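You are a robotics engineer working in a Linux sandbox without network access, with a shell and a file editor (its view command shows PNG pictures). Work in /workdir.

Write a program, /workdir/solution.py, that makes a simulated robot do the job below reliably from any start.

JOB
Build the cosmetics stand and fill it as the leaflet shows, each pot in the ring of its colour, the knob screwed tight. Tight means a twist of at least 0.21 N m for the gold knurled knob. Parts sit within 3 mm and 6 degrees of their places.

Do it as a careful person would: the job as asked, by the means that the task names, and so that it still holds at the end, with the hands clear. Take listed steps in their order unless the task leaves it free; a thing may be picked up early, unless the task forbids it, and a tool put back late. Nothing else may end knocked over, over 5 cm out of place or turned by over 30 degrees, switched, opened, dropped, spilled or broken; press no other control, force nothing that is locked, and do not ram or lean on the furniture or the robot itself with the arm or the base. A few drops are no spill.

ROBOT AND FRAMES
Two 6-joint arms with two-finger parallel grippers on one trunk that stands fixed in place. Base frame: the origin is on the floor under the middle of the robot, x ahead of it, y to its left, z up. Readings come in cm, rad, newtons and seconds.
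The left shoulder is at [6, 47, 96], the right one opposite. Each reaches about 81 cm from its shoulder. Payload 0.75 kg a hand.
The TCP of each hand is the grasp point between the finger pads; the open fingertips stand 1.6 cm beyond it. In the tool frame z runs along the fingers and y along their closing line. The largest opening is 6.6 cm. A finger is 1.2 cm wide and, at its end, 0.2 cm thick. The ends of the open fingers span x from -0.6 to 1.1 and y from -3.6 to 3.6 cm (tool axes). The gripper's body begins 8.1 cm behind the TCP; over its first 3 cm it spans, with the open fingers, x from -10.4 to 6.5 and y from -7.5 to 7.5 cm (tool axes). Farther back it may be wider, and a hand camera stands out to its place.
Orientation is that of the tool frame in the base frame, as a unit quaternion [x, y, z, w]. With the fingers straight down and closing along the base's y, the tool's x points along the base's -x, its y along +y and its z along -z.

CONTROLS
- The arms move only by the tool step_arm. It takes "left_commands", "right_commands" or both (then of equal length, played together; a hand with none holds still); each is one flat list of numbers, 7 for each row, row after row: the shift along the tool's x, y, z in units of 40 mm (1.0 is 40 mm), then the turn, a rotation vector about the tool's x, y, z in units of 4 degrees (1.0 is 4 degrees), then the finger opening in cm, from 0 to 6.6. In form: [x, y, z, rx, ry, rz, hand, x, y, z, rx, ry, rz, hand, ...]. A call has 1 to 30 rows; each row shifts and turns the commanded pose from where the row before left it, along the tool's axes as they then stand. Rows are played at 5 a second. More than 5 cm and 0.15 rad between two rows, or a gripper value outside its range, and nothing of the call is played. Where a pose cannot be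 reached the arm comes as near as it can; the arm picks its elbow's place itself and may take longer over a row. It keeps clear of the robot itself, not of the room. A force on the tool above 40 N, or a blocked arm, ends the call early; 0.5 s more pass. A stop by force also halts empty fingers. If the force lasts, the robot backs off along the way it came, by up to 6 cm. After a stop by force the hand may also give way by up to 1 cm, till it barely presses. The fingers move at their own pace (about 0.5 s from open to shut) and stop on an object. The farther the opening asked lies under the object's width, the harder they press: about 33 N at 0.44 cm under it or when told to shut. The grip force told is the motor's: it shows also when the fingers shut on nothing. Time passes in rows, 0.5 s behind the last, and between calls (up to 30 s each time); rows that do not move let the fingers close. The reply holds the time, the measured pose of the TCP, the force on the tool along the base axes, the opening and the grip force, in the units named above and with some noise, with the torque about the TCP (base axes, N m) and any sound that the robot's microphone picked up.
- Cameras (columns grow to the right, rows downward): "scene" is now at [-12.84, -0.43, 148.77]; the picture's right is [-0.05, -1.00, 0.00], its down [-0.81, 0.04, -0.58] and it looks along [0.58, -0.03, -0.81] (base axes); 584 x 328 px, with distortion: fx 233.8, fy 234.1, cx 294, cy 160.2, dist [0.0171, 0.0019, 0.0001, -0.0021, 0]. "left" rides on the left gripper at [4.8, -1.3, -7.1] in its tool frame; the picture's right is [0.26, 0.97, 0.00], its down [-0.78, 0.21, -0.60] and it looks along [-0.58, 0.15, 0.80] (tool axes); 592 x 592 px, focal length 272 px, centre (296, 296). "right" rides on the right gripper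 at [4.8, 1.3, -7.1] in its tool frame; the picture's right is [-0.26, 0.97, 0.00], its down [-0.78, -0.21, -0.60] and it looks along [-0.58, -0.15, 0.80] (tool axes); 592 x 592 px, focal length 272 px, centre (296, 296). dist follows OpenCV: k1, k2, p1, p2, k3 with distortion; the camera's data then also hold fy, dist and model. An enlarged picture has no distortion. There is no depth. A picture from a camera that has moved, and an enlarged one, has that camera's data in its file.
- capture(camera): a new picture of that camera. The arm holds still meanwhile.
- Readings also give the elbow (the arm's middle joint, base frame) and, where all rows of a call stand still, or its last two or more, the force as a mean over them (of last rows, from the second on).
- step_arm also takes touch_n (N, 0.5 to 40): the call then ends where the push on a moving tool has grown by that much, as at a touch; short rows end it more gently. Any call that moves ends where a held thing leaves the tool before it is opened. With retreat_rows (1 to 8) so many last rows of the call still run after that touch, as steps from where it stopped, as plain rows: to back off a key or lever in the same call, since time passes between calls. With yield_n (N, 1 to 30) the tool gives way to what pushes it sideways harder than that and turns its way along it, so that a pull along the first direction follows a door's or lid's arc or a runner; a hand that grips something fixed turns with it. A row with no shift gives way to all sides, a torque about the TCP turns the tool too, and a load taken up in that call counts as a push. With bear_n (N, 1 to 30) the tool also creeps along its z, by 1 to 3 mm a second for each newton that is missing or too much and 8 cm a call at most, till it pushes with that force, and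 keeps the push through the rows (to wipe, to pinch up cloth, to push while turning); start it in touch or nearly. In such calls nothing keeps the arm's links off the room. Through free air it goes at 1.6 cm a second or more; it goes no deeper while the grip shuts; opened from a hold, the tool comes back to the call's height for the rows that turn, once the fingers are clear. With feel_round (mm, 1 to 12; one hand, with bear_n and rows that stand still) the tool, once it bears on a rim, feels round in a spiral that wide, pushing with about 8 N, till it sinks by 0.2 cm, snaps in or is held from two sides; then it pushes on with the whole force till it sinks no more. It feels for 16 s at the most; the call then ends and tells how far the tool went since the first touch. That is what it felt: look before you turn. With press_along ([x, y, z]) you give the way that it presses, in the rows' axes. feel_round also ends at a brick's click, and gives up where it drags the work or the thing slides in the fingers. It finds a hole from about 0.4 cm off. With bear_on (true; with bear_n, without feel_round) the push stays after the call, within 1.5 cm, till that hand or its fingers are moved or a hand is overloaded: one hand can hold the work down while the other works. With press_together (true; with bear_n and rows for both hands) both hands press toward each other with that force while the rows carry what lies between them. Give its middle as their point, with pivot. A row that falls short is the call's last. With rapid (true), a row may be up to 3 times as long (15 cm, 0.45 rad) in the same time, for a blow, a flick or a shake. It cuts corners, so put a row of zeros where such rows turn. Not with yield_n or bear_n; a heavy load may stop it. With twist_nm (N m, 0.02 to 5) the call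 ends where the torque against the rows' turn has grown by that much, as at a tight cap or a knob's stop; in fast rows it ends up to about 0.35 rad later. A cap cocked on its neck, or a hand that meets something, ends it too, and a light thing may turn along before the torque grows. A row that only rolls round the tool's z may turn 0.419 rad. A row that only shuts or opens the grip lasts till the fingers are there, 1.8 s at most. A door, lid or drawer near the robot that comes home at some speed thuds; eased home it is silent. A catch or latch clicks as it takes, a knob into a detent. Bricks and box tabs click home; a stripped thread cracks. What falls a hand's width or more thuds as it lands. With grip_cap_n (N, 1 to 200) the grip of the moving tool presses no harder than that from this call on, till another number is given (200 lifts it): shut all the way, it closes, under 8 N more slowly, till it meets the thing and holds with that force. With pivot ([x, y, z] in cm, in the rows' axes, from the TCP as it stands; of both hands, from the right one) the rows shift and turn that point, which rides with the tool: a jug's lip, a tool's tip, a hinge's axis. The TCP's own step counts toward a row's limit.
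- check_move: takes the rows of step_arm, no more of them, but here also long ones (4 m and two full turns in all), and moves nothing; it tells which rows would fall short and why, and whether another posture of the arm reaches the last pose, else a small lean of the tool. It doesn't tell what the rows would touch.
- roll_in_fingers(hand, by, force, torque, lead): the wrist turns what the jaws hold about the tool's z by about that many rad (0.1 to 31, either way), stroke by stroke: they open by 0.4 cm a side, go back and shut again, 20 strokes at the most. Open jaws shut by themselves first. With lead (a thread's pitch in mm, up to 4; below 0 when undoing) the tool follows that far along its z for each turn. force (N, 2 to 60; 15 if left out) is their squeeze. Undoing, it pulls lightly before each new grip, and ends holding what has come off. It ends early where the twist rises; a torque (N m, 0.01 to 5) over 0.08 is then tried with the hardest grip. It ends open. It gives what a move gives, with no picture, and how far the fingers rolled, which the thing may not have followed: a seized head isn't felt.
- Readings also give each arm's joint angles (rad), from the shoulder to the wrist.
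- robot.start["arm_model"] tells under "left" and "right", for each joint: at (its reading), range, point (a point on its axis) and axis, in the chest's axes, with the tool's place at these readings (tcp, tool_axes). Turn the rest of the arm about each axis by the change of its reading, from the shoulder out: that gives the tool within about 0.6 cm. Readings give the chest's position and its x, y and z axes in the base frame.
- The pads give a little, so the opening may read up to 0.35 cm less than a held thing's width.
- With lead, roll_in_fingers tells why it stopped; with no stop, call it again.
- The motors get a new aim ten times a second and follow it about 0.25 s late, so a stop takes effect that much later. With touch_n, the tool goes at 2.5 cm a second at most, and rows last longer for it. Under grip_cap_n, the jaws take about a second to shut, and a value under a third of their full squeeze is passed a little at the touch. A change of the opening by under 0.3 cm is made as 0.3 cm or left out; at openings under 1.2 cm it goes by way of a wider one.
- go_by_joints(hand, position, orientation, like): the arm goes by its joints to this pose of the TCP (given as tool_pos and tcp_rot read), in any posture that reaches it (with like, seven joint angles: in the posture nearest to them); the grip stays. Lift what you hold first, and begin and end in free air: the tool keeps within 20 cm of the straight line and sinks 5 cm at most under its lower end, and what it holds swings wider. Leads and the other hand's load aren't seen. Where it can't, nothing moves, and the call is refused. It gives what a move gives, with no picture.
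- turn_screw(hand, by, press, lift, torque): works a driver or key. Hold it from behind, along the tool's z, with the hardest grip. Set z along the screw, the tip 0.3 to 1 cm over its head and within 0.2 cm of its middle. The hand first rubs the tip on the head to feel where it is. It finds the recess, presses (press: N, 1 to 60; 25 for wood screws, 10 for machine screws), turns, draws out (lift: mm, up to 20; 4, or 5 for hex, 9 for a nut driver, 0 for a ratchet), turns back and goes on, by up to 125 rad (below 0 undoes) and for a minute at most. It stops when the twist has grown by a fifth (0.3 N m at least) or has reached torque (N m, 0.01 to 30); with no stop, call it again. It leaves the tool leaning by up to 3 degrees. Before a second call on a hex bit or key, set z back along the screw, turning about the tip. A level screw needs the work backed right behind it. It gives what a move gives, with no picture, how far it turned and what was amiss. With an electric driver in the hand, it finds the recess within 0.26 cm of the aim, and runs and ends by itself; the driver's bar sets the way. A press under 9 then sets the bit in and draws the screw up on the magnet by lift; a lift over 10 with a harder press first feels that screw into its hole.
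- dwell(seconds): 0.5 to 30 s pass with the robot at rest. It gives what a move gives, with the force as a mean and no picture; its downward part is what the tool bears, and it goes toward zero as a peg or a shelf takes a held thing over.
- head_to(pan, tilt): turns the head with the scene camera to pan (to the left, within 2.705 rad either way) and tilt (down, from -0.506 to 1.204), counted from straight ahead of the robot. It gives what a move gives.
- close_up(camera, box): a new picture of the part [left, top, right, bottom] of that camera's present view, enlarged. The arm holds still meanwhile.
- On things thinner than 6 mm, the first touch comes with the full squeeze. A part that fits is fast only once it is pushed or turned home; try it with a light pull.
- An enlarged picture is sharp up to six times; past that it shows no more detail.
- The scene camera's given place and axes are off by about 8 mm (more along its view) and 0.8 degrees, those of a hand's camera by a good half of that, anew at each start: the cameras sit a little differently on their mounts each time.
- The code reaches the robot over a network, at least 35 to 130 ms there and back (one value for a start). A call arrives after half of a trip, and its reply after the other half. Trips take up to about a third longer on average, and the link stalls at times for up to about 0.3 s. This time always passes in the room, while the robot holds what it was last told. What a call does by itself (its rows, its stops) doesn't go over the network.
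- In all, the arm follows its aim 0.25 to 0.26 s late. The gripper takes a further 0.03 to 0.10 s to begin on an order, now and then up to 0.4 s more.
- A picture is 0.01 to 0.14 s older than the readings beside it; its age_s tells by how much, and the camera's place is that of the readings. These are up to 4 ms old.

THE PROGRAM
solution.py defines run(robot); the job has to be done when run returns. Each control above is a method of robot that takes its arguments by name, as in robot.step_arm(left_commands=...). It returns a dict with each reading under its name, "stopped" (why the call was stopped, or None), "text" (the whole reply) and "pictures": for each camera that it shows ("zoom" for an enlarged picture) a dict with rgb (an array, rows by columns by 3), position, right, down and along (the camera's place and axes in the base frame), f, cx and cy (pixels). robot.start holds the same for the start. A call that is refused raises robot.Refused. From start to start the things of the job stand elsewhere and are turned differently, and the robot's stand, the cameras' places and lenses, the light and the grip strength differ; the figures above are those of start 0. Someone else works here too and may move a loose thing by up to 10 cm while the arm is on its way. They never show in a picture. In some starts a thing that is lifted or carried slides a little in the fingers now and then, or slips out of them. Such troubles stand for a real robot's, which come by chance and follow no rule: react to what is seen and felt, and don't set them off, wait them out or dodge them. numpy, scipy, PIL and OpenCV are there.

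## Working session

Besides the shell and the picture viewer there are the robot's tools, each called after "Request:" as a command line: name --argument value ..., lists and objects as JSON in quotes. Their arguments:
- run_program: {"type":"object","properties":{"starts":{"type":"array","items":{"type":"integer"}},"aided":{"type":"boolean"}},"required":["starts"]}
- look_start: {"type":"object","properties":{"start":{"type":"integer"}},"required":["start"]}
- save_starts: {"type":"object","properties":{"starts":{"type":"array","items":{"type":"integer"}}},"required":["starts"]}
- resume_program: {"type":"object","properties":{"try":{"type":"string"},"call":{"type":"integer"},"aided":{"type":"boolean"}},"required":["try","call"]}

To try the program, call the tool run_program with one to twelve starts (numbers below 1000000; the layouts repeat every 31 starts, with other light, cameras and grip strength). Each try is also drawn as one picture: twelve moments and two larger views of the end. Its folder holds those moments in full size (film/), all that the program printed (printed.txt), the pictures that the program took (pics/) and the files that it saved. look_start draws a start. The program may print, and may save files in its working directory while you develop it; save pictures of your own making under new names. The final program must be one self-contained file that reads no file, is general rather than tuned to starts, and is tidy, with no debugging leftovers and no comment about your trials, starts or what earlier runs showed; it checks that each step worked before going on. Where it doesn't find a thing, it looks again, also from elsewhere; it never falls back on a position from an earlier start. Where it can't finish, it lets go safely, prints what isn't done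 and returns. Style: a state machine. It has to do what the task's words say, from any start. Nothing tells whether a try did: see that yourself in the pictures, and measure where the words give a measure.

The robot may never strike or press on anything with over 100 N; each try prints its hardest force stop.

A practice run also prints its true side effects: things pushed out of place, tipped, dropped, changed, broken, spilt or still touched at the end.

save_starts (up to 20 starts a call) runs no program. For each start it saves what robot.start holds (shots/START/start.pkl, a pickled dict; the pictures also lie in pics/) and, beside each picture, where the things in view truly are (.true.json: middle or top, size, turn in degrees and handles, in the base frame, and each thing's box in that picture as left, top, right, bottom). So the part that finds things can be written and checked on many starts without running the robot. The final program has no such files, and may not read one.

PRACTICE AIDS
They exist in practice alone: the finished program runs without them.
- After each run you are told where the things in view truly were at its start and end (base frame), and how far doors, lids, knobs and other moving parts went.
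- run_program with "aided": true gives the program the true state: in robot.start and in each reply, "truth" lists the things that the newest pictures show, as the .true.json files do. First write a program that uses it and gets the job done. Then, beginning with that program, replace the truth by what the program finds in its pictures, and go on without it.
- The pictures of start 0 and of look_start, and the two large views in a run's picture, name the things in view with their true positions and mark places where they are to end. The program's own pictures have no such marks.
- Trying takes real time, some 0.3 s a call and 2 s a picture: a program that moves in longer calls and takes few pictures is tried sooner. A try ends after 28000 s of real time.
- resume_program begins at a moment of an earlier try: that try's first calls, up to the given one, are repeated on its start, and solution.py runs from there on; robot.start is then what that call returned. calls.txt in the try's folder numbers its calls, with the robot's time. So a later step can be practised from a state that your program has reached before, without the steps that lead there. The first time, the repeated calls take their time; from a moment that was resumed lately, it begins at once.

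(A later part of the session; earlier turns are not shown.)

```bash
cd /workdir && cat src/d_vision.py src/e_arm.py
```

```text
# ------------------------------------------------------------------ pictures

def camera_pose(picture):
    axes = np.array([picture["right"], picture["down"], picture["along"]]).T
    return pose(Rotation.from_matrix(axes).as_matrix(), picture["position"])


def stitched(tiles):
    """One picture out of enlarged ones that were taken from the same place."""
    f = np.mean([t["f"] for t in tiles])
    centres = [np.array([t["cx"], t["cy"]]) for t in tiles]
    low = np.min([-c / t["f"] for t, c in zip(tiles, centres)], 0)
    high = np.max([(t["rgb"].shape[1::-1] - c) / t["f"] for t, c in zip(tiles, centres)], 0)
    size = ((high - low) * f).astype(int)
    rgb = np.zeros((size[1], size[0], 3), np.uint8)
    for t, c in zip(tiles, centres):
        scale = f / t["f"]
        warp = np.c_[np.eye(2) * scale, (0.5 - c) * scale - low * f - 0.5]
        cv2.warpAffine(np.asarray(t["rgb"], np.uint8), warp, size.tolist(), rgb, cv2.INTER_LINEAR, cv2.BORDER_TRANSPARENT)
    return dict(tiles[0], rgb=rgb, f=f, cx=-low[0] * f, cy=-low[1] * f)


class View:
    """One picture without distortion, and the pose of its camera (z along the view)."""

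    BINS = 8

    def __init__(self, picture):
        self.f, self.centre = picture["f"], np.array([picture["cx"], picture["cy"]]) - 0.5
        self.rgb = np.ascontiguousarray(picture["rgb"], np.uint8)
        self.pose = camera_pose(picture)
        self.size = np.array(self.rgb.shape[1::-1])
        tone = (np.arange(256, dtype=np.float32) / 255 + 0.01) ** 0.65 * 255
        self.tone = cv2.GaussianBlur(tone[self.rgb], (0, 0), 0.9)
        gx = cv2.Sobel(self.tone, cv2.CV_32F, 1, 0) / 8
        gy = cv2.Sobel(self.tone, cv2.CV_32F, 0, 1) / 8
        xx, yy, xy = (gx * gx).sum(2), (gy * gy).sum(2), (gx * gy).sum(2)
        self.slope = np.sqrt((xx + yy + np.hypot(xx - yy, 2 * xy)) / 2)
        self.facing = np.arctan2(2 * xy, xx - yy) / 2
        self.grain = float(np.clip(np.percentile(self.slope[::3, ::3], 35), 0.5, 3.0))
        self._gaps = None

    @property
    def eye(self):
        return self.pose[:3, 3]

    def project(self, points):
        """Pixels and depths of points."""
        local = (np.asarray(points, float) - self.eye) @ self.pose[:3, :3]
        depth = np.maximum(local[..., 2:], 1e-3)
        return self.centre + self.f * local[..., :2] / depth, depth[..., 0]

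    def shows(self, pixels, border=2):
        return ((pixels >= border) & (pixels <= self.size - 1 - border)).all(-1)

    def ground(self, pixels, height):
        """Where the rays through these pixels meet a level plane."""
        flat = (np.asarray(pixels, float) - self.centre) / self.f
        rays = np.concatenate([flat, np.ones_like(flat[..., :1])], -1) @ self.pose[:3, :3].T
        return self.eye + rays * (height - self.eye[2]) / rays[..., 2:]

    def sample(self, image, points):
        """The values of an image of this view where it shows a table of points; 0 outside it."""
        at = self.project(points)[0].clip(-9999, 9999).astype(np.float32)
        return cv2.remap(image, at[..., 0], at[..., 1], cv2.INTER_LINEAR)

    def gaps(self):
        """For each edge direction, every pixel's distance from the next edge of that direction."""
        if self._gaps is None:
            rows, cols = np.indices(self.slope.shape, np.float32)
            dx, dy = np.cos(self.facing), np.sin(self.facing)
            ridge = self.slope > 2.2 * self.grain + 0.6
            for s in (1, -1):
                ridge &= self.slope >= cv2.remap(self.slope, cols + s * dx, rows + s * dy, cv2.INTER_LINEAR)
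            _, labels, stats, _ = cv2.connectedComponentsWithStats(ridge.astype(np.uint8))
            ridge &= stats[labels, cv2.CC_STAT_AREA] >= 6
            maps = []
            for b in range(self.BINS):
                alike = np.abs(wrap(self.facing - b * np.pi / self.BINS, np.pi)) < 0.33
                maps.append(cv2.distanceTransform((~(ridge & alike)).astype(np.uint8), cv2.DIST_L2, 3))
            self._gaps = np.minimum(maps, 200)
        return self._gaps

    def crossings(self, pixels, normals, reach):
        """Edges met along each normal: their offsets in pixels and their weights (0 where there is none)."""
        steps = np.arange(-reach - 2, reach + 3)
        tangents = normals[:, ::-1] * (1, -1)
        profile = 0
        for along in (-1.5, 0, 1.5):
            at = ((pixels + along * tangents)[:, None] + steps[:, None] * normals[:, None]).astype(np.float32)
            profile = profile + cv2.remap(self.tone, at[..., 0], at[..., 1], cv2.INTER_LINEAR,
                                          borderMode=cv2.BORDER_REPLICATE) / 3
        slope = np.linalg.norm(profile[:, 2:] - profile[:, :-2], axis=2) / 2
        before, here, after = slope[:, :-2], slope[:, 1:-1], slope[:, 2:]
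        peak = (here >= before) & (here > after) & (here > 1.5 * self.grain + 0.4)
        offsets = steps[2:-2] + np.clip((after - before) / (2 * (2 * here - before - after) + 1e-6), -0.5, 0.5)
        return offsets, np.where(peak, here ** 2 / (here ** 2 + (3 * self.grain + 1) ** 2), 0)


def hidden(points, eye, bodies, skin):
    """Which points the bodies (shapes with their poses) hide from eye."""
    out = np.zeros(len(points), bool)
    if len(points):
        middle = points.mean(0)
        ray, size = middle - eye, np.linalg.norm(points - middle, axis=1).max()
        for shape, place in bodies:
            to_body = apply(place, shape.bounds.mean(0)) - eye
            aside = norm(to_body - ray * min(max(to_body @ ray / (ray @ ray), 0), 1))
            if aside < size + norm(shape.bounds[1] - shape.bounds[0]) / 2:
                back = inverse(place)
                out[~out] = shape.hides(apply(back, points[~out]), apply(back, eye), skin)
    return out


def visible_edges(view, bodies, others, spacing):
    """Points and tangents of the edges of bodies that the view can show, some spacing pixels apart."""
    found = []
    for shape, place in bodies:
        rows = shape.edges(apply(inverse(place), view.eye))
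        points, tangents = apply(place, rows[:, :3]), rows[:, 3:] @ place[:3, :3].T
        pixels, depth = view.project(points)
        length = np.linalg.norm(view.project(points + tangents * Shape.PITCH)[0] - pixels, axis=1)
        keep = view.shows(pixels) & (depth > 1) & ((np.arange(len(rows)) * 0.618034) % 1 < length / spacing)
        found.append(np.c_[points, tangents][keep])
    found = np.concatenate(found)
    for group, skin in ((bodies, Shape.SKIN), (others, -0.05)):
        found = found[~hidden(found[:, :3], view.eye, group, skin)]
    return found[:, :3], found[:, 3:]


def image_motion(view, points, tangents, about):
    """Pixels, edge normals, and how the pixels move with a step of the body (see nudged)."""
    pixels, depth = view.project(points)
    flat = (pixels - view.centre) / view.f
    axes = view.pose[:3, :3].T
    by_shift = (axes[:2] - flat[..., None] * axes[2]) * (view.f / depth)[:, None, None]
    along = (by_shift * tangents[:, None]).sum(2)
    normals = along[:, ::-1] * (1, -1) / (np.linalg.norm(along, axis=1, keepdims=True) + 1e-9)
    return pixels, normals, np.concatenate([by_shift, np.cross((points - about)[:, None], by_shift)], 2)


def spread(place=0.0, height=None, lean=0.0, yaw=None):
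    """A square root of the covariance of a step: cm sideways and upward, degrees of lean and yaw."""
    height, yaw = place if height is None else height, lean if yaw is None else yaw
    return np.diag([place, place, height, lean * DEG, lean * DEG, yaw * DEG])


@dataclass
class Fit:
    pose: np.ndarray
    match: float          # share of the visible edges that the pictures show
    count: int            # number of edge points that could be seen
    doubt: np.ndarray     # standard error of the step at the body's middle


class Fitter:
    """Finds the pose of rigidly joined shapes from their edges in some views."""

    def __init__(self, views, bodies, others=(), middle=(0, 0, 0)):
        self.views, self.bodies, self.others, self.middle = views, bodies, list(others), middle
        self.rng = np.random.default_rng(0)

    def edges(self, view, place, spacing):
        return visible_edges(view, [(s, place @ m) for s, m in self.bodies], self.others, spacing)

    def search(self, guess, root, keep):
        """The best few poses near a guess, by annealed sampling."""
        about = apply(guess, self.middle)
        tables = []
        for view in self.views:
            points, tangents = self.edges(view, guess, 5)
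            pick = self.rng.permutation(len(points))[:260 // len(self.views)]
            if len(pick) > 5:
                pixels, normals, motion = image_motion(view, points[pick], tangents[pick], about)
                bins = np.round(np.arctan2(normals[:, 1], normals[:, 0]) / np.pi * View.BINS).astype(int)
                tables.append((view, pixels, (motion @ root).astype(np.float32), bins % View.BINS))
        if not tables:
            return [guess]
        size = root.shape[1]
        cloud = self.rng.normal(size=(2500, size)).astype(np.float32)
        stiff = sum(np.einsum("nij,nik->jk", m, m) / len(m) for _, _, m, _ in tables) / len(tables)
        blur = np.sqrt(np.trace(stiff)) / 4
        for _ in range(9):
            blur = max(blur, 1.2)
            score = -0.004 * (cloud ** 2).sum(1)
            for view, pixels, motion, bins in tables:
                at = np.rint(pixels[..., None] + motion @ cloud.T).astype(int)
                gap = view.gaps()[bins[:, None], at[:, 1].clip(0, view.size[1] - 1),
                                  at[:, 0].clip(0, view.size[0] - 1)]
                score += (1 / (1 + (gap / blur) ** 2)).mean(0) / len(tables)
            cloud = cloud[np.argsort(-score)[:70]]
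            if blur <= 1.2:
                break
            scatter = np.linalg.cholesky(np.linalg.inv(stiff / (1.3 * blur) ** 2 + 4 * np.eye(size)))
            noise = self.rng.normal(size=(1050, size)) @ scatter.T
            cloud = np.r_[cloud, np.tile(cloud, (15, 1)) + noise].astype(np.float32)
            blur *= 0.62
        best = []
        for c in cloud:
            if len(best) < keep and all((c - b) @ stiff @ (c - b) > 9 for b in best):
                best.append(c)
        return [nudged(guess, root @ b, about) for b in best]

    def refine(self, place, guess, root, widths=(5.0, 3.0, 1.8, 1.0)):
        """Robust least squares on the edge offsets, with the guess and its spread as a prior."""
        about = apply(guess, self.middle)
        z = np.linalg.lstsq(root, step_between(guess, place, about), rcond=None)[0]
        match, count, system = 0.0, 0, np.eye(len(z))
        for width in widths:
            place = nudged(guess, root @ z, about)
            reach, rows, offsets, weights = int(2 * width + 2), [], [], []
            for view in self.views:
                points, tangents = self.edges(view, place, 5)
                if len(points):
                    pixels, normals, motion = image_motion(view, points, tangents, apply(place, self.middle))
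                    o, w = view.crossings(pixels, normals, reach)
                    rows.append((motion * normals[..., None]).sum(1) @ root)
                    offsets.append(o)
                    weights.append(w)
            if not rows:
                break
            rows, offsets, weights = np.concatenate(rows), np.concatenate(offsets), np.concatenate(weights)
            index, change = np.arange(len(rows)), np.zeros(len(z))
            for _ in range(5):
                miss = offsets - (rows @ change)[:, None]
                pull = weights / (1 + (miss / width) ** 2) ** 2
                best = pull.argmax(1)
                w = pull[index, best] / (2.5 * width) ** 2
                system = rows.T @ (rows * w[:, None]) + np.eye(len(z))
                change = np.linalg.solve(system, rows.T @ (w * offsets[index, best]) - z)
            z = z + change
            miss = offsets - (rows @ change)[:, None]
            match, count = float((np.sqrt(weights) * np.exp(-(miss / 1.5) ** 4)).max(1).mean()), len(rows)
        doubt = np.sqrt(np.diag(root @ np.linalg.solve(system, root.T)))
        return Fit(nudged(guess, root @ z, about), match, count, doubt)

    def find(self, guess, root, keep=3):
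        fits = [self.refine(p, guess, root) for p in self.search(guess, root, keep)]
        return max(fits, key=lambda fit: fit.match)


# ------------------------------------------------------------------ arms

class Trouble(Exception):
    """A step did not work as planned."""


class Linkage:
    """Kinematics and bulk of one arm; joint angles are counted alike on both sides."""

    UPPER, CRANK, FORE, HAND = np.hypot(30, 6), np.arctan2(6, 30), 30.0, 19.97
    REACH = 59.0
    LOW = np.array([-2.0, -1.60, 0.15, -2.6, 0.25, -2.9])
    HIGH = np.array([2.0, 1.15, 2.80, 2.6, 2.05, 2.9])

    def __init__(self, hand, chest):
        self.hand, self.base = hand, shift(*np.add(chest, (6, 47 * hand, 0)))
        self.finger = np.array([(x, r + 0.05 * (FINGERTIP - z), z, r)
                                for z in (1.45, 1.0, 0.4, -0.3, -1.1, -2.0, -3.0, -4.2, -5.5, -7.0)
                                for r in [np.interp(z, (-4, 1.6), (1.05, 0.13))]
                                for half in [np.interp(z, (-6, -5, 1.6), (2.0, 2.7, 0.6)) - r]
                                for x in np.linspace(-half, half, 4 if z > -2.5 else 3)])
        self.palm = np.array([(x, y, -9.3, 1.7) for x in (-1.2, 1.2) for y in np.linspace(-6.2, 6.2, 7)]
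                             + [(-1.4, y, -12.0, 3.1) for y in (-1.5, 1.5)]
                             + [(x, y, -12.3, 2.6) for x in (-5.5, -7.5, -9.5) for y in (-1, 1)]
                             + [(3.5, -1.4 * hand, -9.0, 1.5), (5.4, -1.45 * hand, -7.9, 1.8), (0, 0, -16, 3.8)])

    def chain(self, q):
        """The tool's pose, and the places of wrist and elbow."""
        waist = self.base[:3, :3] @ rot_z(q[0])
        elbow = self.base[:3, 3] + waist @ rot_y(q[1] + self.CRANK)[:, 2] * self.UPPER
        fore = waist @ rot_y(q[1] + q[2])
        wrist = elbow + fore[:, 2] * self.FORE
        rot = fore @ rot_z(q[3]) @ rot_y(q[4]) @ rot_z(q[5])
        return pose(rot, wrist + rot[:, 2] * self.HAND), wrist, elbow

    def tool(self, q):
        return self.chain(q)[0]

    def wrist(self, tools):
        """The wrist's place, counted from the shoulder."""
        return (tools[..., :3, 3] - tools[..., :3, 2] * self.HAND - self.base[:3, 3]) @ self.base[:3, :3]

    def posture(self, tools):
        """The joint angles for each tool pose, with the wrist bent forward."""
        w = self.wrist(tools)
        span = np.linalg.norm(w, axis=-1)
        waist = np.arctan2(w[..., 1], w[..., 0])
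        bend = np.arccos(np.clip((span ** 2 - self.UPPER ** 2 - self.FORE ** 2) / (2 * self.UPPER * self.FORE), -1, 1))
        upper = np.arccos(w[..., 2] / span) - np.arctan2(self.FORE * np.sin(bend), self.UPPER + self.FORE * np.cos(bend))
        cw, sw, cp, sp = np.cos(waist), np.sin(waist), np.cos(upper + bend), np.sin(upper + bend)
        fore = np.stack([np.stack(axis, -1) for axis in
                         ((cw * cp, sw * cp, -sp), (-sw, cw, 0 * sw), (cw * sp, sw * sp, cp))], -2)
        r = fore @ self.base[:3, :3].T @ tools[..., :3, :3]
        return np.stack([waist, upper - self.CRANK, bend + self.CRANK, np.arctan2(r[..., 1, 2], r[..., 0, 2]),
                         np.arccos(np.clip(r[..., 2, 2], -1, 1)), np.arctan2(r[..., 2, 1], -r[..., 2, 0])], -1)

    def reaches(self, tools, spare=0.0):
        q = self.posture(tools)
        within = ((q > self.LOW + 0.1 * spare) & (q < self.HIGH - 0.1 * spare)).all(-1)
        return within & (np.linalg.norm(self.wrist(tools), axis=-1) < self.REACH - spare)

    def fingers(self, opening):
        """Balls (middle and radius) that fill the fingers, in the tool's frame."""
        one = self.finger + (0, opening / 2, 0, 0)
        return np.r_[one, one * (1, -1, 1, 1)]

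    def bulk(self, q, opening, load=()):
        """Balls that fill the forearm, the gripper and its load, in the base frame."""
        tool, wrist, elbow = self.chain(q)
        hand = np.r_[self.fingers(opening), self.palm, np.reshape(load, (-1, 4))]
        fore = np.c_[np.linspace(wrist, elbow, 6), np.full(6, 4.3)]
        return np.r_[np.c_[apply(tool, hand[:, :3]), hand[:, 3]], fore]


class Arm(Linkage):
    """One arm with its gripper and camera. Poses are true ones; `read` is the arm as its motors tell it."""

    OPEN = 6.6
    SAG = np.array([0, 0.015, 0.010, 0, 0, 0])
    BACK_OFF = np.array([0.009, 0.032, 0.018, 0, 0, 0])
    SLACK = 1.0           # how far the command has to rise before a hand that came down follows

    def __init__(self, robot, side, chest):
        super().__init__(1 if side == "left" else -1, chest)
        self.robot, self.side, self.read = robot, side, Linkage(self.hand, chest)
        self.offsets, self.mount_error, self.mount, self.lens = np.zeros(6), np.eye(4), None, None
        self.take_readings(robot.start)
        self.aim, self.opening = self.read_pose, self.OPEN
        self.park = self.posture(pose(rot_y(np.pi), (24, 39 * self.hand, 109)))

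    def take_readings(self, reply):
        turn, place, self.width = (reply[f"{self.side}_{name}"] for name in ("tcp_rot", "tool_pos", "gripper_width"))
        self.read_pose = pose(Rotation.from_quat(turn).as_matrix(), place)

    def find_mount(self):
        """Notes where the readings put the camera on the resting hand."""
        self.call("dwell", seconds=1.0)
        before = self.read_pose
        self.lens = self.robot.capture(camera=self.side)["pictures"][self.side]
        self.call("dwell", seconds=0.5)
        self.mount = inverse(blend(before, self.read_pose, 0.5)) @ camera_pose(self.lens)

    @property
    def joints(self):
        return self.read.posture(self.read_pose) + self.offsets

    @property
    def pose(self):
        return self.tool(self.joints)

    def aim_for(self, true):
        """The command for a true pose, if the joints give way as they do now."""
        return self.read.tool(self.posture(true) - self.joints + self.read.posture(self.aim))

    def as_read(self, move):
        return self.read_pose[:3, :3] @ self.pose[:3, :3].T @ move

    def screen(self):
        """The fingers, as they hide things from the hand's own camera."""
        return Shape(self.fingers(self.width)), self.pose

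    def look(self, points=None, margin=0.0):
        """A view of the hand's camera: the whole picture, or enlarged round some points."""
        box = None
        if points is not None:
            local = apply(inverse(self.pose @ self.mount_error @ self.mount), points)
            depth = np.maximum(local[:, 2:], 2.0)
            pixels = self.lens["f"] * local[:, :2] / depth + (self.lens["cx"], self.lens["cy"])
            whole = self.lens["rgb"].shape[0]
            size = max(np.ptp(pixels, axis=0).max() + 2 * margin * self.lens["f"] / depth.min(), whole / 4)
            if size < 0.85 * whole:
                corner = ((pixels.min(0) + pixels.max(0) - size) / 2).clip(0, whole - size - 0.1)
                box = np.r_[corner, corner + size].round(1).tolist()
        if box:
            view = View(self.robot.close_up(camera=self.side, box=box)["pictures"]["zoom"])
        else:
            view = View(self.robot.capture(camera=self.side)["pictures"][self.side])
        self.read_pose = view.pose @ inverse(self.mount)
        view.pose = self.pose @ self.mount_error @ self.mount
        return view

    def call(self, control, **arguments):
        try:
            reply = getattr(self.robot, control)(**arguments)
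        except self.robot.Refused as refusal:
            self.aim = self.read_pose
            raise Trouble(f"the {self.side} arm refused a move: {refusal}")
        self.take_readings(reply)
        return reply

    def play(self, aims, **options):
        """Steps the command through these poses, one row each."""
        for first in range(0, len(aims), 30):
            rows = []
            for aim in aims[first:first + 30]:
                step = inverse(self.aim) @ aim
                move, turn = (step[:3, 3] / 4).round(3), (vector_of(step[:3, :3]) / (4 * DEG)).round(3)
                self.aim = self.aim @ pose(rot_of(turn * 4 * DEG), move * 4)
                rows += [*move.tolist(), *turn.tolist(), float(self.opening)]
            reply = self.call("step_arm", **{f"{self.side}_commands": rows}, **options)
            if reply["stopped"]:
                self.aim = self.read_pose
                raise Trouble(f"the {self.side} arm stopped: {reply['stopped']}")

    @staticmethod
    def paced(path, shift_step, turn_step):
        """Poses along a path (a function of the share of the way), at most these steps apart, easing in and out."""
        shares = np.linspace(0, 1, 25)
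        poses = [path(share) for share in shares]
        steps = np.array([step_between(a, b, a[:3, 3]) for a, b in zip(poses, poses[1:])])
        sizes = np.maximum(np.linalg.norm(steps[:, :3], axis=1) / shift_step, np.linalg.norm(steps[:, 3:], axis=1) / turn_step)
        way = np.r_[0, np.cumsum(sizes + 1e-6)]
        speeds = np.ones(int(way[-1]) + (3 if way[-1] > 2 else 1))
        if len(speeds) > 3:
            speeds[[0, 1, -2, -1]] = 0.3, 0.7, 0.7, 0.3
        return [path(share) for share in np.interp(np.cumsum(speeds) / speeds.sum() * way[-1], way, shares)]

    def travel(self, postures, speed=1.0):
        """Goes through these postures, with all joints moving evenly between them."""
        aims, here = [], self.read.posture(self.aim)
        for q in postures:
            there = q - self.offsets - self.SAG
            aims += self.paced(lambda share: self.read.tool(here + share * (there - here)), 4.4 * speed, 0.13 * speed)
            here = there
        self.play(aims)
        if norm(self.pose[:3, 3] - self.tool(postures[-1])[:3, 3]) > 4:
            self.aim = self.read_pose
            raise Trouble(f"the {self.side} arm fell short")

    def glide(self, *moves, step=1.5):
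        """Shifts the tool along straight lines."""
        aims = [self.aim]
        for move in map(self.as_read, moves):
            start = aims[-1]
            aims += self.paced(lambda share: shift(*move * share) @ start, step, 1.0)
        self.play(aims[1:])

    def steer(self, target, step=2.0):
        """Moves and turns the tool in a straight line to a pose."""
        start = self.pose
        self.play(self.paced(lambda share: self.aim_for(blend(start, target, share)), step, 0.04 * step))

    def settle(self, frame, target, play, onward=-UP, rounds=6):
        """Brings a frame that rides with the tool to a target pose, and tells whether it is within the play.

        The joints stick, so each try comes from the same side, the one from which the tool is to go onward.
        """
        tool = target @ inverse(frame)
        turns_back = self.posture(shift(*onward) @ tool) - self.posture(tool) < (-0.001, -np.inf, -0.003, 0, 0, 0)
        back_off = np.where(turns_back, -self.BACK_OFF, self.BACK_OFF)
        for done in range(rounds + 1):
            here = self.pose @ frame
            miss = step_between(here, target, here[:3, 3])
            square = norm(miss[3:]) < 0.6 * DEG or done > 2
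            near = norm(miss[:3] @ target[:3, :3] / play) < 1
            if done == rounds or done and square and near:
                return near
            if square:
                aim = shift(*self.as_read(miss[:3]) * (0.75 if done > 1 else 1)) @ self.aim
            else:
                aim = self.aim_for(tool)
            q = self.read.posture(aim)
            back = shift(*self.read.chain(q - back_off)[1] - self.read.chain(q)[1]) @ aim
            start = self.aim
            away = self.paced(lambda share: blend(start, back, share), 2.0, 0.08)
            self.play([*(away if len(away) > 1 else [blend(start, back, 0.5), back]), blend(back, aim, 0.5), aim, aim])

    def grip(self, opening, **options):
        self.opening = opening
        self.play([self.aim], **options)

    def swing(self, q):
        """Goes by the joints to a posture."""
        aim = self.read.tool(q)
        signs = np.array([-self.hand, 1, 1, -self.hand, 1, -self.hand])
        reply = self.call("go_by_joints", hand=self.side, position=aim[:3, 3].tolist(),
                          orientation=Rotation.from_matrix(aim[:3, :3]).as_quat().tolist(),
                          like=np.insert(q * signs, 2, 0).tolist())
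        self.aim = self.read_pose if reply["stopped"] else aim
        if reply["stopped"]:
            raise Trouble(f"the {self.side} arm stopped: {reply['stopped']}")

    def stow(self):
        """Goes to the parking posture without knowing the room: folded close when it starts on the outer side."""
        q = self.joints
        if q[0] * self.hand > -0.1:
            folded = np.array([q[0], -0.87, 1.9, 0, 1.95, np.pi / 2 * self.hand])
            self.swing(folded)
            self.swing(np.r_[self.park[0], folded[1:]])
        elif self.pose[2, 3] < self.tool(self.park)[2, 3] - 3:
            self.swing(np.minimum(q + (0, -0.22, 0, 0, 0.22, 0), self.HIGH))
        self.swing(self.park)


class Head:
    """The scene camera, which stays turned to the table."""

    def __init__(self, robot):
        self.robot, self.correction = robot, np.eye(4)
        robot.head_to(pan=0.0, tilt=0.9)
        self.whole = View(robot.capture(camera="scene")["pictures"]["scene"])

    def look(self, points, columns=1, rows=1):
        """A view round some points, stitched from enlarged pictures."""
        pixels = self.whole.project(apply(inverse(self.correction), points))[0]
        low, high = pixels.min(0).clip(0, self.whole.size - 20), pixels.max(0).clip(20, self.whole.size)
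        tile, tiles = (high - low) / (columns, rows), []
        for at in np.ndindex(columns, rows):
            box = np.r_[(low + tile * at - 3).clip(0), np.minimum(low + tile * at + tile + 3, self.whole.size)]
            tiles.append(self.robot.close_up(camera="scene", box=box.tolist())["pictures"]["zoom"])
        view = View(stitched(tiles))
        view.pose = self.correction @ view.pose
        return view
```

```bash
cd /workdir && cat src/f_world.py src/g_cal.py
```

```text
# ------------------------------------------------------------------ what stands where

MAT_COLOUR = np.array([0.367, 0.51, 0.467], np.float32)
COLOURS = {  # hue (degrees), saturation and brightness, in light that gives the mat its colour
    "white": ((-60, 300), (0.0, 0.13), 0.72),
    "pink": ((-30, 12), (0.09, 0.42), 0.35),
    "red": ((-25, 16), (0.42, 1.0), 0.12),
    "gold": ((26, 100), (0.42, 1.0), 0.12),
    "yellow": ((36, 66), (0.40, 1.0), 0.2),
    "green": ((122, 160), (0.40, 1.0), 0.12),
    "blue": ((192, 236), (0.36, 1.0), 0.12),
    "purple": ((240, 295), (0.24, 1.0), 0.12),
}


def level_grid(xs, ys, z):
    return np.stack(np.broadcast_arrays(xs[:, None], ys[None], z), -1).astype(float)


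@dataclass(eq=False)
class Thing:
    kind: Kind
    pose: np.ndarray = None     # None while it is not known
    seat: np.ndarray = None     # its pose in the foot's frame, once it is on the stand
    failures: Counter = field(default_factory=Counter)    # how often each grip has not worked


class World:
    """The room, the stand and the loose parts, as far as they have been seen."""

    MAT_SHAPE, FIXTURES, ROOM, PLATFORM = mat_shape(), fixtures_shape(), room_shapes(), platform_shape()
    LAYER = block((-26, -62, -9), (49, 62, 7.5))      # the room in which loose parts may stand

    def __init__(self):
        self.mat = None
        self.foot = Thing(FOOT)
        self.steps = [[Thing(kind) for kind in step] for step in LEAFLET]
        self.parts = sum(self.steps, [])
        self.rings = {}

    def with_foot_at(self, place):
        world = copy(self)
        world.foot = Thing(FOOT, place)
        return world

    def due(self):
        """The parts that the leaflet's first unfinished step still needs."""
        return next(filter(None, ([t for t in step if t.seat is None] for step in self.steps)), [])

    def seated(self, kind):
        return [t.seat for t in self.parts if t.kind is kind and t.seat is not None]

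    def seats(self, kind):
        """The free seats for a part of this kind, in the foot's frame."""
        if kind in POTS:
            seats = [shift(*diagonal(self.rings[kind.colour], RING_CIRCLE), kind.level)]
        elif kind is LIPSTICK:
            seats = [shift(*apply(self.seated(TRAY)[0], (*diagonal(k, SOCKET_CIRCLE), 0))[:2], kind.level) for k in range(4)]
        elif kind is DIVIDER:
            seats = []
            for turn in FOOT.turns:
                groove, lugs = apply(self.seated(COLUMN)[0] @ turn, (1.65, 0, 7)), apply(turn, (8.7, 0, 0))
                way = unit((lugs - groove) * (1, 1, 0))
                seats.append(pose(rot_z(bearing(way)), lugs - way * (8.7 - DIVIDER_MIDDLE) + UP * kind.level))
        else:
            seats = [shift(z=kind.level)]
        return [s for s in seats if all(norm((s - taken)[:3, 3]) > 1 for taken in self.seated(kind))]

    @property
    def loose(self):
        return [t for t in self.parts if t.seat is None]

    def stand(self):
        """The foot and all that sits on it, in the foot's frame."""
        return [(FOOT.shape, np.eye(4))] + [(t.kind.shape, t.seat) for t in self.parts if t.seat is not None]

    def things(self, without=()):
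        """Shapes and poses of the stand and the loose parts."""
        found = [(t.kind.shape, t.pose) for t in self.loose if t.pose is not None and t not in without]
        if self.foot.pose is not None and self.foot not in without:
            found += [(shape, self.foot.pose @ seat) for shape, seat in self.stand()]
        return found

    def solids(self, without=()):
        fixed = [(shape, self.mat) for shape in (self.MAT_SHAPE, self.FIXTURES, *self.ROOM)]
        return self.things(without) + fixed + [(self.PLATFORM, np.eye(4))]

    def screens(self, without=()):
        """What may hide a thing in a picture."""
        return self.things(without) + [(self.FIXTURES, self.mat), (self.PLATFORM, np.eye(4))]

    def clutter(self, *without):
        """Points all over the loose parts, the racks and the rails."""
        corners = [corner for box in self.FIXTURES.boxes for corner in product(*box.T)]
        return np.concatenate([apply(self.mat, corners)] + [apply(t.pose, t.kind.outline) for t in self.loose
                                                            if t.pose is not None and t not in without])

    @staticmethod
    def clearance(balls, solids):
        """The least gap between some balls and some solids, counted up to 3 cm."""
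        least, middle = 3.0, balls[:, :3].mean(0)
        size = (np.linalg.norm(balls[:, :3] - middle, axis=1) + balls[:, 3]).max()
        for shape, place in solids:
            back = inverse(place)
            if box_distance(apply(back, middle)[None], shape.bounds[None])[0, 0] < size + least:
                least = min(least, (shape.distance(apply(back, balls[:, :3]), balls[:, 3] + least) - balls[:, 3]).min())
        return least

    def off_mat(self, point):
        """How far a point lies outside the mat (below 0 inside), and the way out."""
        local = apply(inverse(self.mat), point)[:2]
        over = np.abs(local) - MAT_HALF
        way = over.clip(0) if over.max() > 0 else (over == over.max()) * 1.0
        return norm(over.clip(0)) + min(over.max(), 0), self.mat[:3, :2] @ unit(way * np.sign(local))

    def rests(self, kind, view, pixel, lying):
        """Poses in which a part could rest with its coloured patch at this pixel."""
        patch = UP * kind.patch[0]

        def seen_at(rot, base):
            return pose(rot, view.ground(pixel, base + (rot @ patch)[2]) - rot @ patch)

        if lying:
            off = self.off_mat(view.ground(pixel, MAT + kind.radius))[0]
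            return [seen_at(rot_z(a) @ rot_y(np.pi / 2), z + kind.radius)
                    for z, fits in ((MAT, off < 2), (TABLE, off > -1)) if fits for a in np.arange(12) * np.pi / 6]
        off, way = self.off_mat(seen_at(np.eye(3), MAT)[:3, 3])
        levels = [(np.eye(3), z) for z, fits in ((MAT, off < 2), (TABLE, off > kind.radius - 3)) if fits]
        if kind.radius > 1.4 and -2 < off < kind.radius + 1:
            lean = np.arcsin(min((MAT - TABLE) / (kind.radius + max(off, 0)), 0.34))
            levels.append((rot_of(np.cross(UP, way) * lean), TABLE + kind.radius * np.sin(lean)))
        yaws = yaw_of(self.mat) + np.arange(0, 360 / (kind.folds or 360), 30) * DEG
        return [seen_at(rot @ rot_z(a), z) for rot, z in levels for a in yaws]

    def holders(self, kind):
        """The poses in which racks and rails hold parts of this kind."""
        return [self.mat @ shift(*at) for at in {DIVIDER: RACKS, WASHER: [RAILS]}.get(kind, [])]

    def unsteady(self, kind, place):
        """How far a standing part is from a pose in which mat or table would bear it."""
        if lean_of(place) > 5 * DEG:
            return 0.0
        off = self.off_mat(place[:3, 3])[0]
        return max(0.0, off if place[2, 3] > (MAT + TABLE) / 2 else kind.radius - off)

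    def crowded(self, kind, place):
        """Whether a part at this place would stand in a thing that is known."""
        core = apply(place, [UP * kind.height * share for share in (0.15, 0.5, 0.85)])
        return any(shape.distance(apply(inverse(m), core), 2).min() < min(kind.shape.bounds[1, 1], 2) - 0.7
                   for shape, m in self.things())


def find_mat(view):
    """The mat's pose as this view shows it, or None."""
    xs, ys = np.arange(10, 90, 0.5), np.arange(-70, 70, 0.5)
    red, green, _ = np.moveaxis(view.sample(view.tone, level_grid(xs, ys, MAT)), 2, 0)
    greenness = cv2.blur((green - red) / (green + red + 40), (MAT_HALF[::-1] * 4).astype(int).tolist())
    row, column = np.unravel_index(greenness.argmax(), greenness.shape)
    fit = Fitter([view], [(World.MAT_SHAPE, np.eye(4))]).find(shift(xs[row], ys[column], MAT), spread(1.5, 0.8, 0.8, 2))
    return fit.pose if fit.match > 0.35 else None


class Finder:
    """Looks for parts in one view: by their colour first, then by their edges."""

    CELL = 0.25
    SURE, CERTAIN = 0.66, 0.76

    def __init__(self, world, view, screens=()):
        self.world, self.view, self.screens = world, view, list(screens)
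        smooth = cv2.GaussianBlur(view.rgb, (0, 0), 1.0).astype(np.float32)
        on_mat = view.sample(smooth, apply(world.mat, level_grid(np.arange(-14, 15), np.arange(-38, 39), 0)))
        on_mat = on_mat[on_mat.min(2) > 0]
        mat = np.median(on_mat, 0) if len(on_mat) else MAT_COLOUR * 200
        gain = MAT_COLOUR / mat
        self.hsv = cv2.cvtColor(np.minimum(smooth * gain, 255 * gain.min()), cv2.COLOR_RGB2HSV)
        self.hsv[..., 0] = (self.hsv[..., 0] + 60) % 360 - 60
        self.masks = {}

    def mask(self, colour):
        if colour not in self.masks:
            hue, saturation, brightness = COLOURS[colour]
            inside = cv2.inRange(self.hsv, (hue[0], saturation[0], brightness), (hue[1], saturation[1], 99))
            self.masks[colour] = cv2.dilate(inside, None).astype(np.float32) / 255
        return self.masks[colour]

    def blobs(self, kind):
        """Pixels at which the part's colour shows in about the right size, the likeliest first."""
        height, radius = kind.patch
        grid = level_grid(np.arange(-26, 24, self.CELL), np.arange(-60, 60, self.CELL), height)
        points = apply(self.world.mat, grid)
        top = self.view.sample(self.mask(kind.colour), points)
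        taken = np.zeros(self.hsv.shape[:2], np.uint8)
        for shape, place in self.world.things():
            pixels, depth = self.view.project(apply(place, shape.marks[shape.marks[:, 2] < 8, :3]))
            if depth.min() > 1:
                cv2.fillConvexPoly(taken, cv2.convexHull(pixels.astype(np.int32)), 1)
        size = 0.55 * radius / self.CELL
        score = cv2.GaussianBlur(top, (0, 0), size) - cv2.GaussianBlur(top, (0, 0), 2 * size)
        on_leaflet = (grid[..., 0] + height > 19) & (np.abs(grid[..., 1] + 6) < 30)
        score[on_leaflet | (self.view.sample(taken, points) > 0)] *= 0.25
        for _ in range(24):
            row, column = np.unravel_index(score.argmax(), score.shape)
            if score[row, column] < 0.02:
                return
            cv2.circle(score, (int(column), int(row)), int((radius + 0.8) / self.CELL), 0, -1)
            yield self.view.project(points[row, column])[0]

    def coloured(self, thing, place, reach=0.0):
        """The share of the part's painted faces that show their colours, at the best pose within reach; and that pose."""
        moves = np.arange(-reach, reach + 0.01, self.CELL)
        moves = level_grid(moves, moves, 0).reshape(-1, 3)
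        colours, points = zip(*thing.kind.shape.paints)
        colours, points = np.repeat(colours, [len(p) for p in points]), apply(place, np.concatenate(points))
        facing = ~hidden(points, self.view.eye, [(thing.kind.shape, place)], Shape.SKIN)
        shown = facing & ~hidden(points, self.view.eye, self.world.screens([thing]) + self.screens, 0)
        score = np.zeros(len(moves))
        for colour in set(colours[shown]):
            score += self.view.sample(self.mask(colour), points[shown & (colours == colour)] + moves[:, None]).sum(1)
        score = score / max(shown.sum(), 0.6 * facing.sum(), 1) - 0.01 * np.linalg.norm(moves, axis=1)
        return score.max(), shift(*moves[score.argmax()]) @ place

    def fitter(self, thing):
        return Fitter([self.view], [(thing.kind.shape, np.eye(4))],
                      self.world.screens([thing]) + self.screens, thing.kind.middle)

    def ring_colours(self):
        """For each colour, the number of the foot's ring that has it."""
        a = np.linspace(0, 2 * np.pi, 40)[:, None]
        rings = [np.c_[diagonal(k, RING_CIRCLE) + 2.27 * np.c_[np.cos(a), np.sin(a)], np.full(40, 1.59)] for k in range(4)]
        shares = {pot.colour: self.view.sample(self.mask(pot.colour), apply(self.world.foot.pose, rings)).mean(1)
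                  for pot in POTS}
        order = max(permutations(range(4)), key=lambda ks: sum(share[k] for share, k in zip(shares.values(), ks)))
        return dict(zip(shares, order))

    def guesses(self, thing, lying):
        """Poses worth a closer look, the likeliest first."""
        kind, found = thing.kind, []
        for rank, pixel in enumerate(self.blobs(kind)):
            for place in self.world.rests(kind, self.view, pixel, lying):
                if not self.world.crowded(kind, place):
                    share, place = self.coloured(thing, place, 1.5)
                    if share > 0.4:
                        found.append((0.03 * rank - share, place))
            if len(found) > 30:
                break
        held = [place for place in self.world.holders(kind) if not self.world.crowded(kind, place)]
        return held + [place for _, place in sorted(found, key=lambda f: f[0])[:18]]

    def confirm(self, thing, least):
        """The pose of a part that was known, or None if the view shows that it has gone."""
        fit = self.fitter(thing).find(thing.pose, spread(0.3, 0.05, 0.5, 2), 1)
        if fit.count < 15:
            return thing.pose
        if fit.match * min(1.0, 0.3 + self.coloured(thing, fit.pose)[0]) < 0.9 * least:
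            return None
        return thing.pose if apart(thing.pose, fit.pose)[0] < 0.7 else fit.pose

    def find(self, thing, least):
        """The pose of a part that is missing, if some place matches it by at least this much."""
        kind, fitter, best, found = thing.kind, self.fitter(thing), least, None
        for lying in (False, True)[:1 + kind.can_lie]:
            if best > self.SURE:
                break
            for guess in self.guesses(thing, lying):
                slack = 3.0 if lean_of(guess) > 0.05 else 0.4
                fit = fitter.find(guess, spread(0.4 + 0.1 * kind.radius, 0.08 * slack, slack,
                                                12 if kind.folds or lying else 0), 2)
                score = fit.match * min(1.0, 0.1 + self.coloured(thing, fit.pose)[0])
                score -= 0.2 * min(self.world.unsteady(kind, fit.pose), 1.0) + 0.05 * lying
                self.log.append((kind.name, lying, round(score, 2), round(fit.match, 2), fit.pose))
                if score > best and not self.world.crowded(kind, fit.pose):
                    best, found = score, fit.pose
                if best > self.CERTAIN:
                    break
        return found

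    log = []


# ------------------------------------------------------------------ calibration

class Calibration:
    """Finds from views of the stand's foot how an arm differs from its readings.

    The unknowns are the offsets of the six joints, the seat of the camera and the seat of the shoulder.
    """

    SPREAD = np.r_[np.array([1.5, 1, 1, 3, 3, 3]) * DEG, [0.5] * 3, [0.5 * DEG] * 3, [1.0] * 3, [0.7 * DEG] * 3]
    NOISE = np.r_[[0.02] * 3, [0.05 * DEG] * 3]
    MIDDLE = UP * 2

    def __init__(self, arm, foot):
        self.arm, self.foot, self.sightings, self.errors = arm, foot, [], np.zeros(18)

    def camera(self, read_joints, errors):
        tool = nudged(self.arm.read.tool(read_joints + errors[:6]), errors[12:], self.arm.read.base[:3, 3])
        return tool @ pose(rot_of(errors[9:12]), errors[6:9]) @ self.arm.mount

    def viewpoints(self, is_free, count):
        """Free postures whose views of the foot together tell the most."""
        arm, rng, middle, options = self.arm, np.random.default_rng(0), apply(self.foot, self.MIDDLE), []
        for _ in range(8000):
            ray = -rot_z(rng.uniform(0, 2 * np.pi)) @ rot_y(rng.uniform(0.1, 1.0))[:, 2]
            turn = turn_onto(UP, ray) @ rot_z(rng.uniform(0, 2 * np.pi)) @ rot_y(rng.uniform(0, 0.4))
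            camera = pose(turn @ rot_z(rng.uniform(0, 2 * np.pi)), middle - ray * rng.uniform(27, 44))
            tool = camera @ inverse(arm.mount)
            q = arm.posture(tool)
            if arm.reaches(tool, 2.0) and np.abs(q[[3, 5]]).max() < 2 and is_free(q):
                effects = np.array([step_between(camera, self.camera(q, e / 100), middle) * 100 / self.NOISE
                                    for e in np.diag(self.SPREAD)])
                options.append((q, effects @ effects.T))
            if len(options) == 120:
                break
        known, chosen = np.eye(18), []
        while options and len(chosen) < count:
            q, gain = options.pop(np.argmax([np.linalg.slogdet(known + gain)[1] for _, gain in options]))
            known = known + gain
            chosen.append(q)
        return chosen

    def misses(self, errors):
        return np.array([step_between(self.foot, self.camera(q, errors) @ seen, apply(self.foot, self.MIDDLE))
                         for q, seen in self.sightings]) / self.NOISE

    def add(self, view, foot):
        """Takes in the foot's pose as the arm's latest view gave it, and puts the arm right."""
        self.sightings.append((self.arm.read.posture(self.arm.read_pose), inverse(view.pose) @ foot))
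        self.errors = errors = least_squares(lambda e: np.r_[self.misses(e).ravel(), e / self.SPREAD], self.errors,
                                             x_scale=self.SPREAD, loss="soft_l1", f_scale=1.5).x
        self.arm.offsets, self.arm.mount_error = errors[:6], pose(rot_of(errors[9:12]), errors[6:9])
        self.arm.base = nudged(self.arm.read.base, errors[12:], self.arm.read.base[:3, 3])

    def agreeing(self):
        """The number of views that the result explains."""
        return int((np.abs(self.misses(self.errors)).max(1) < 6).sum()) if self.sightings else 0
```

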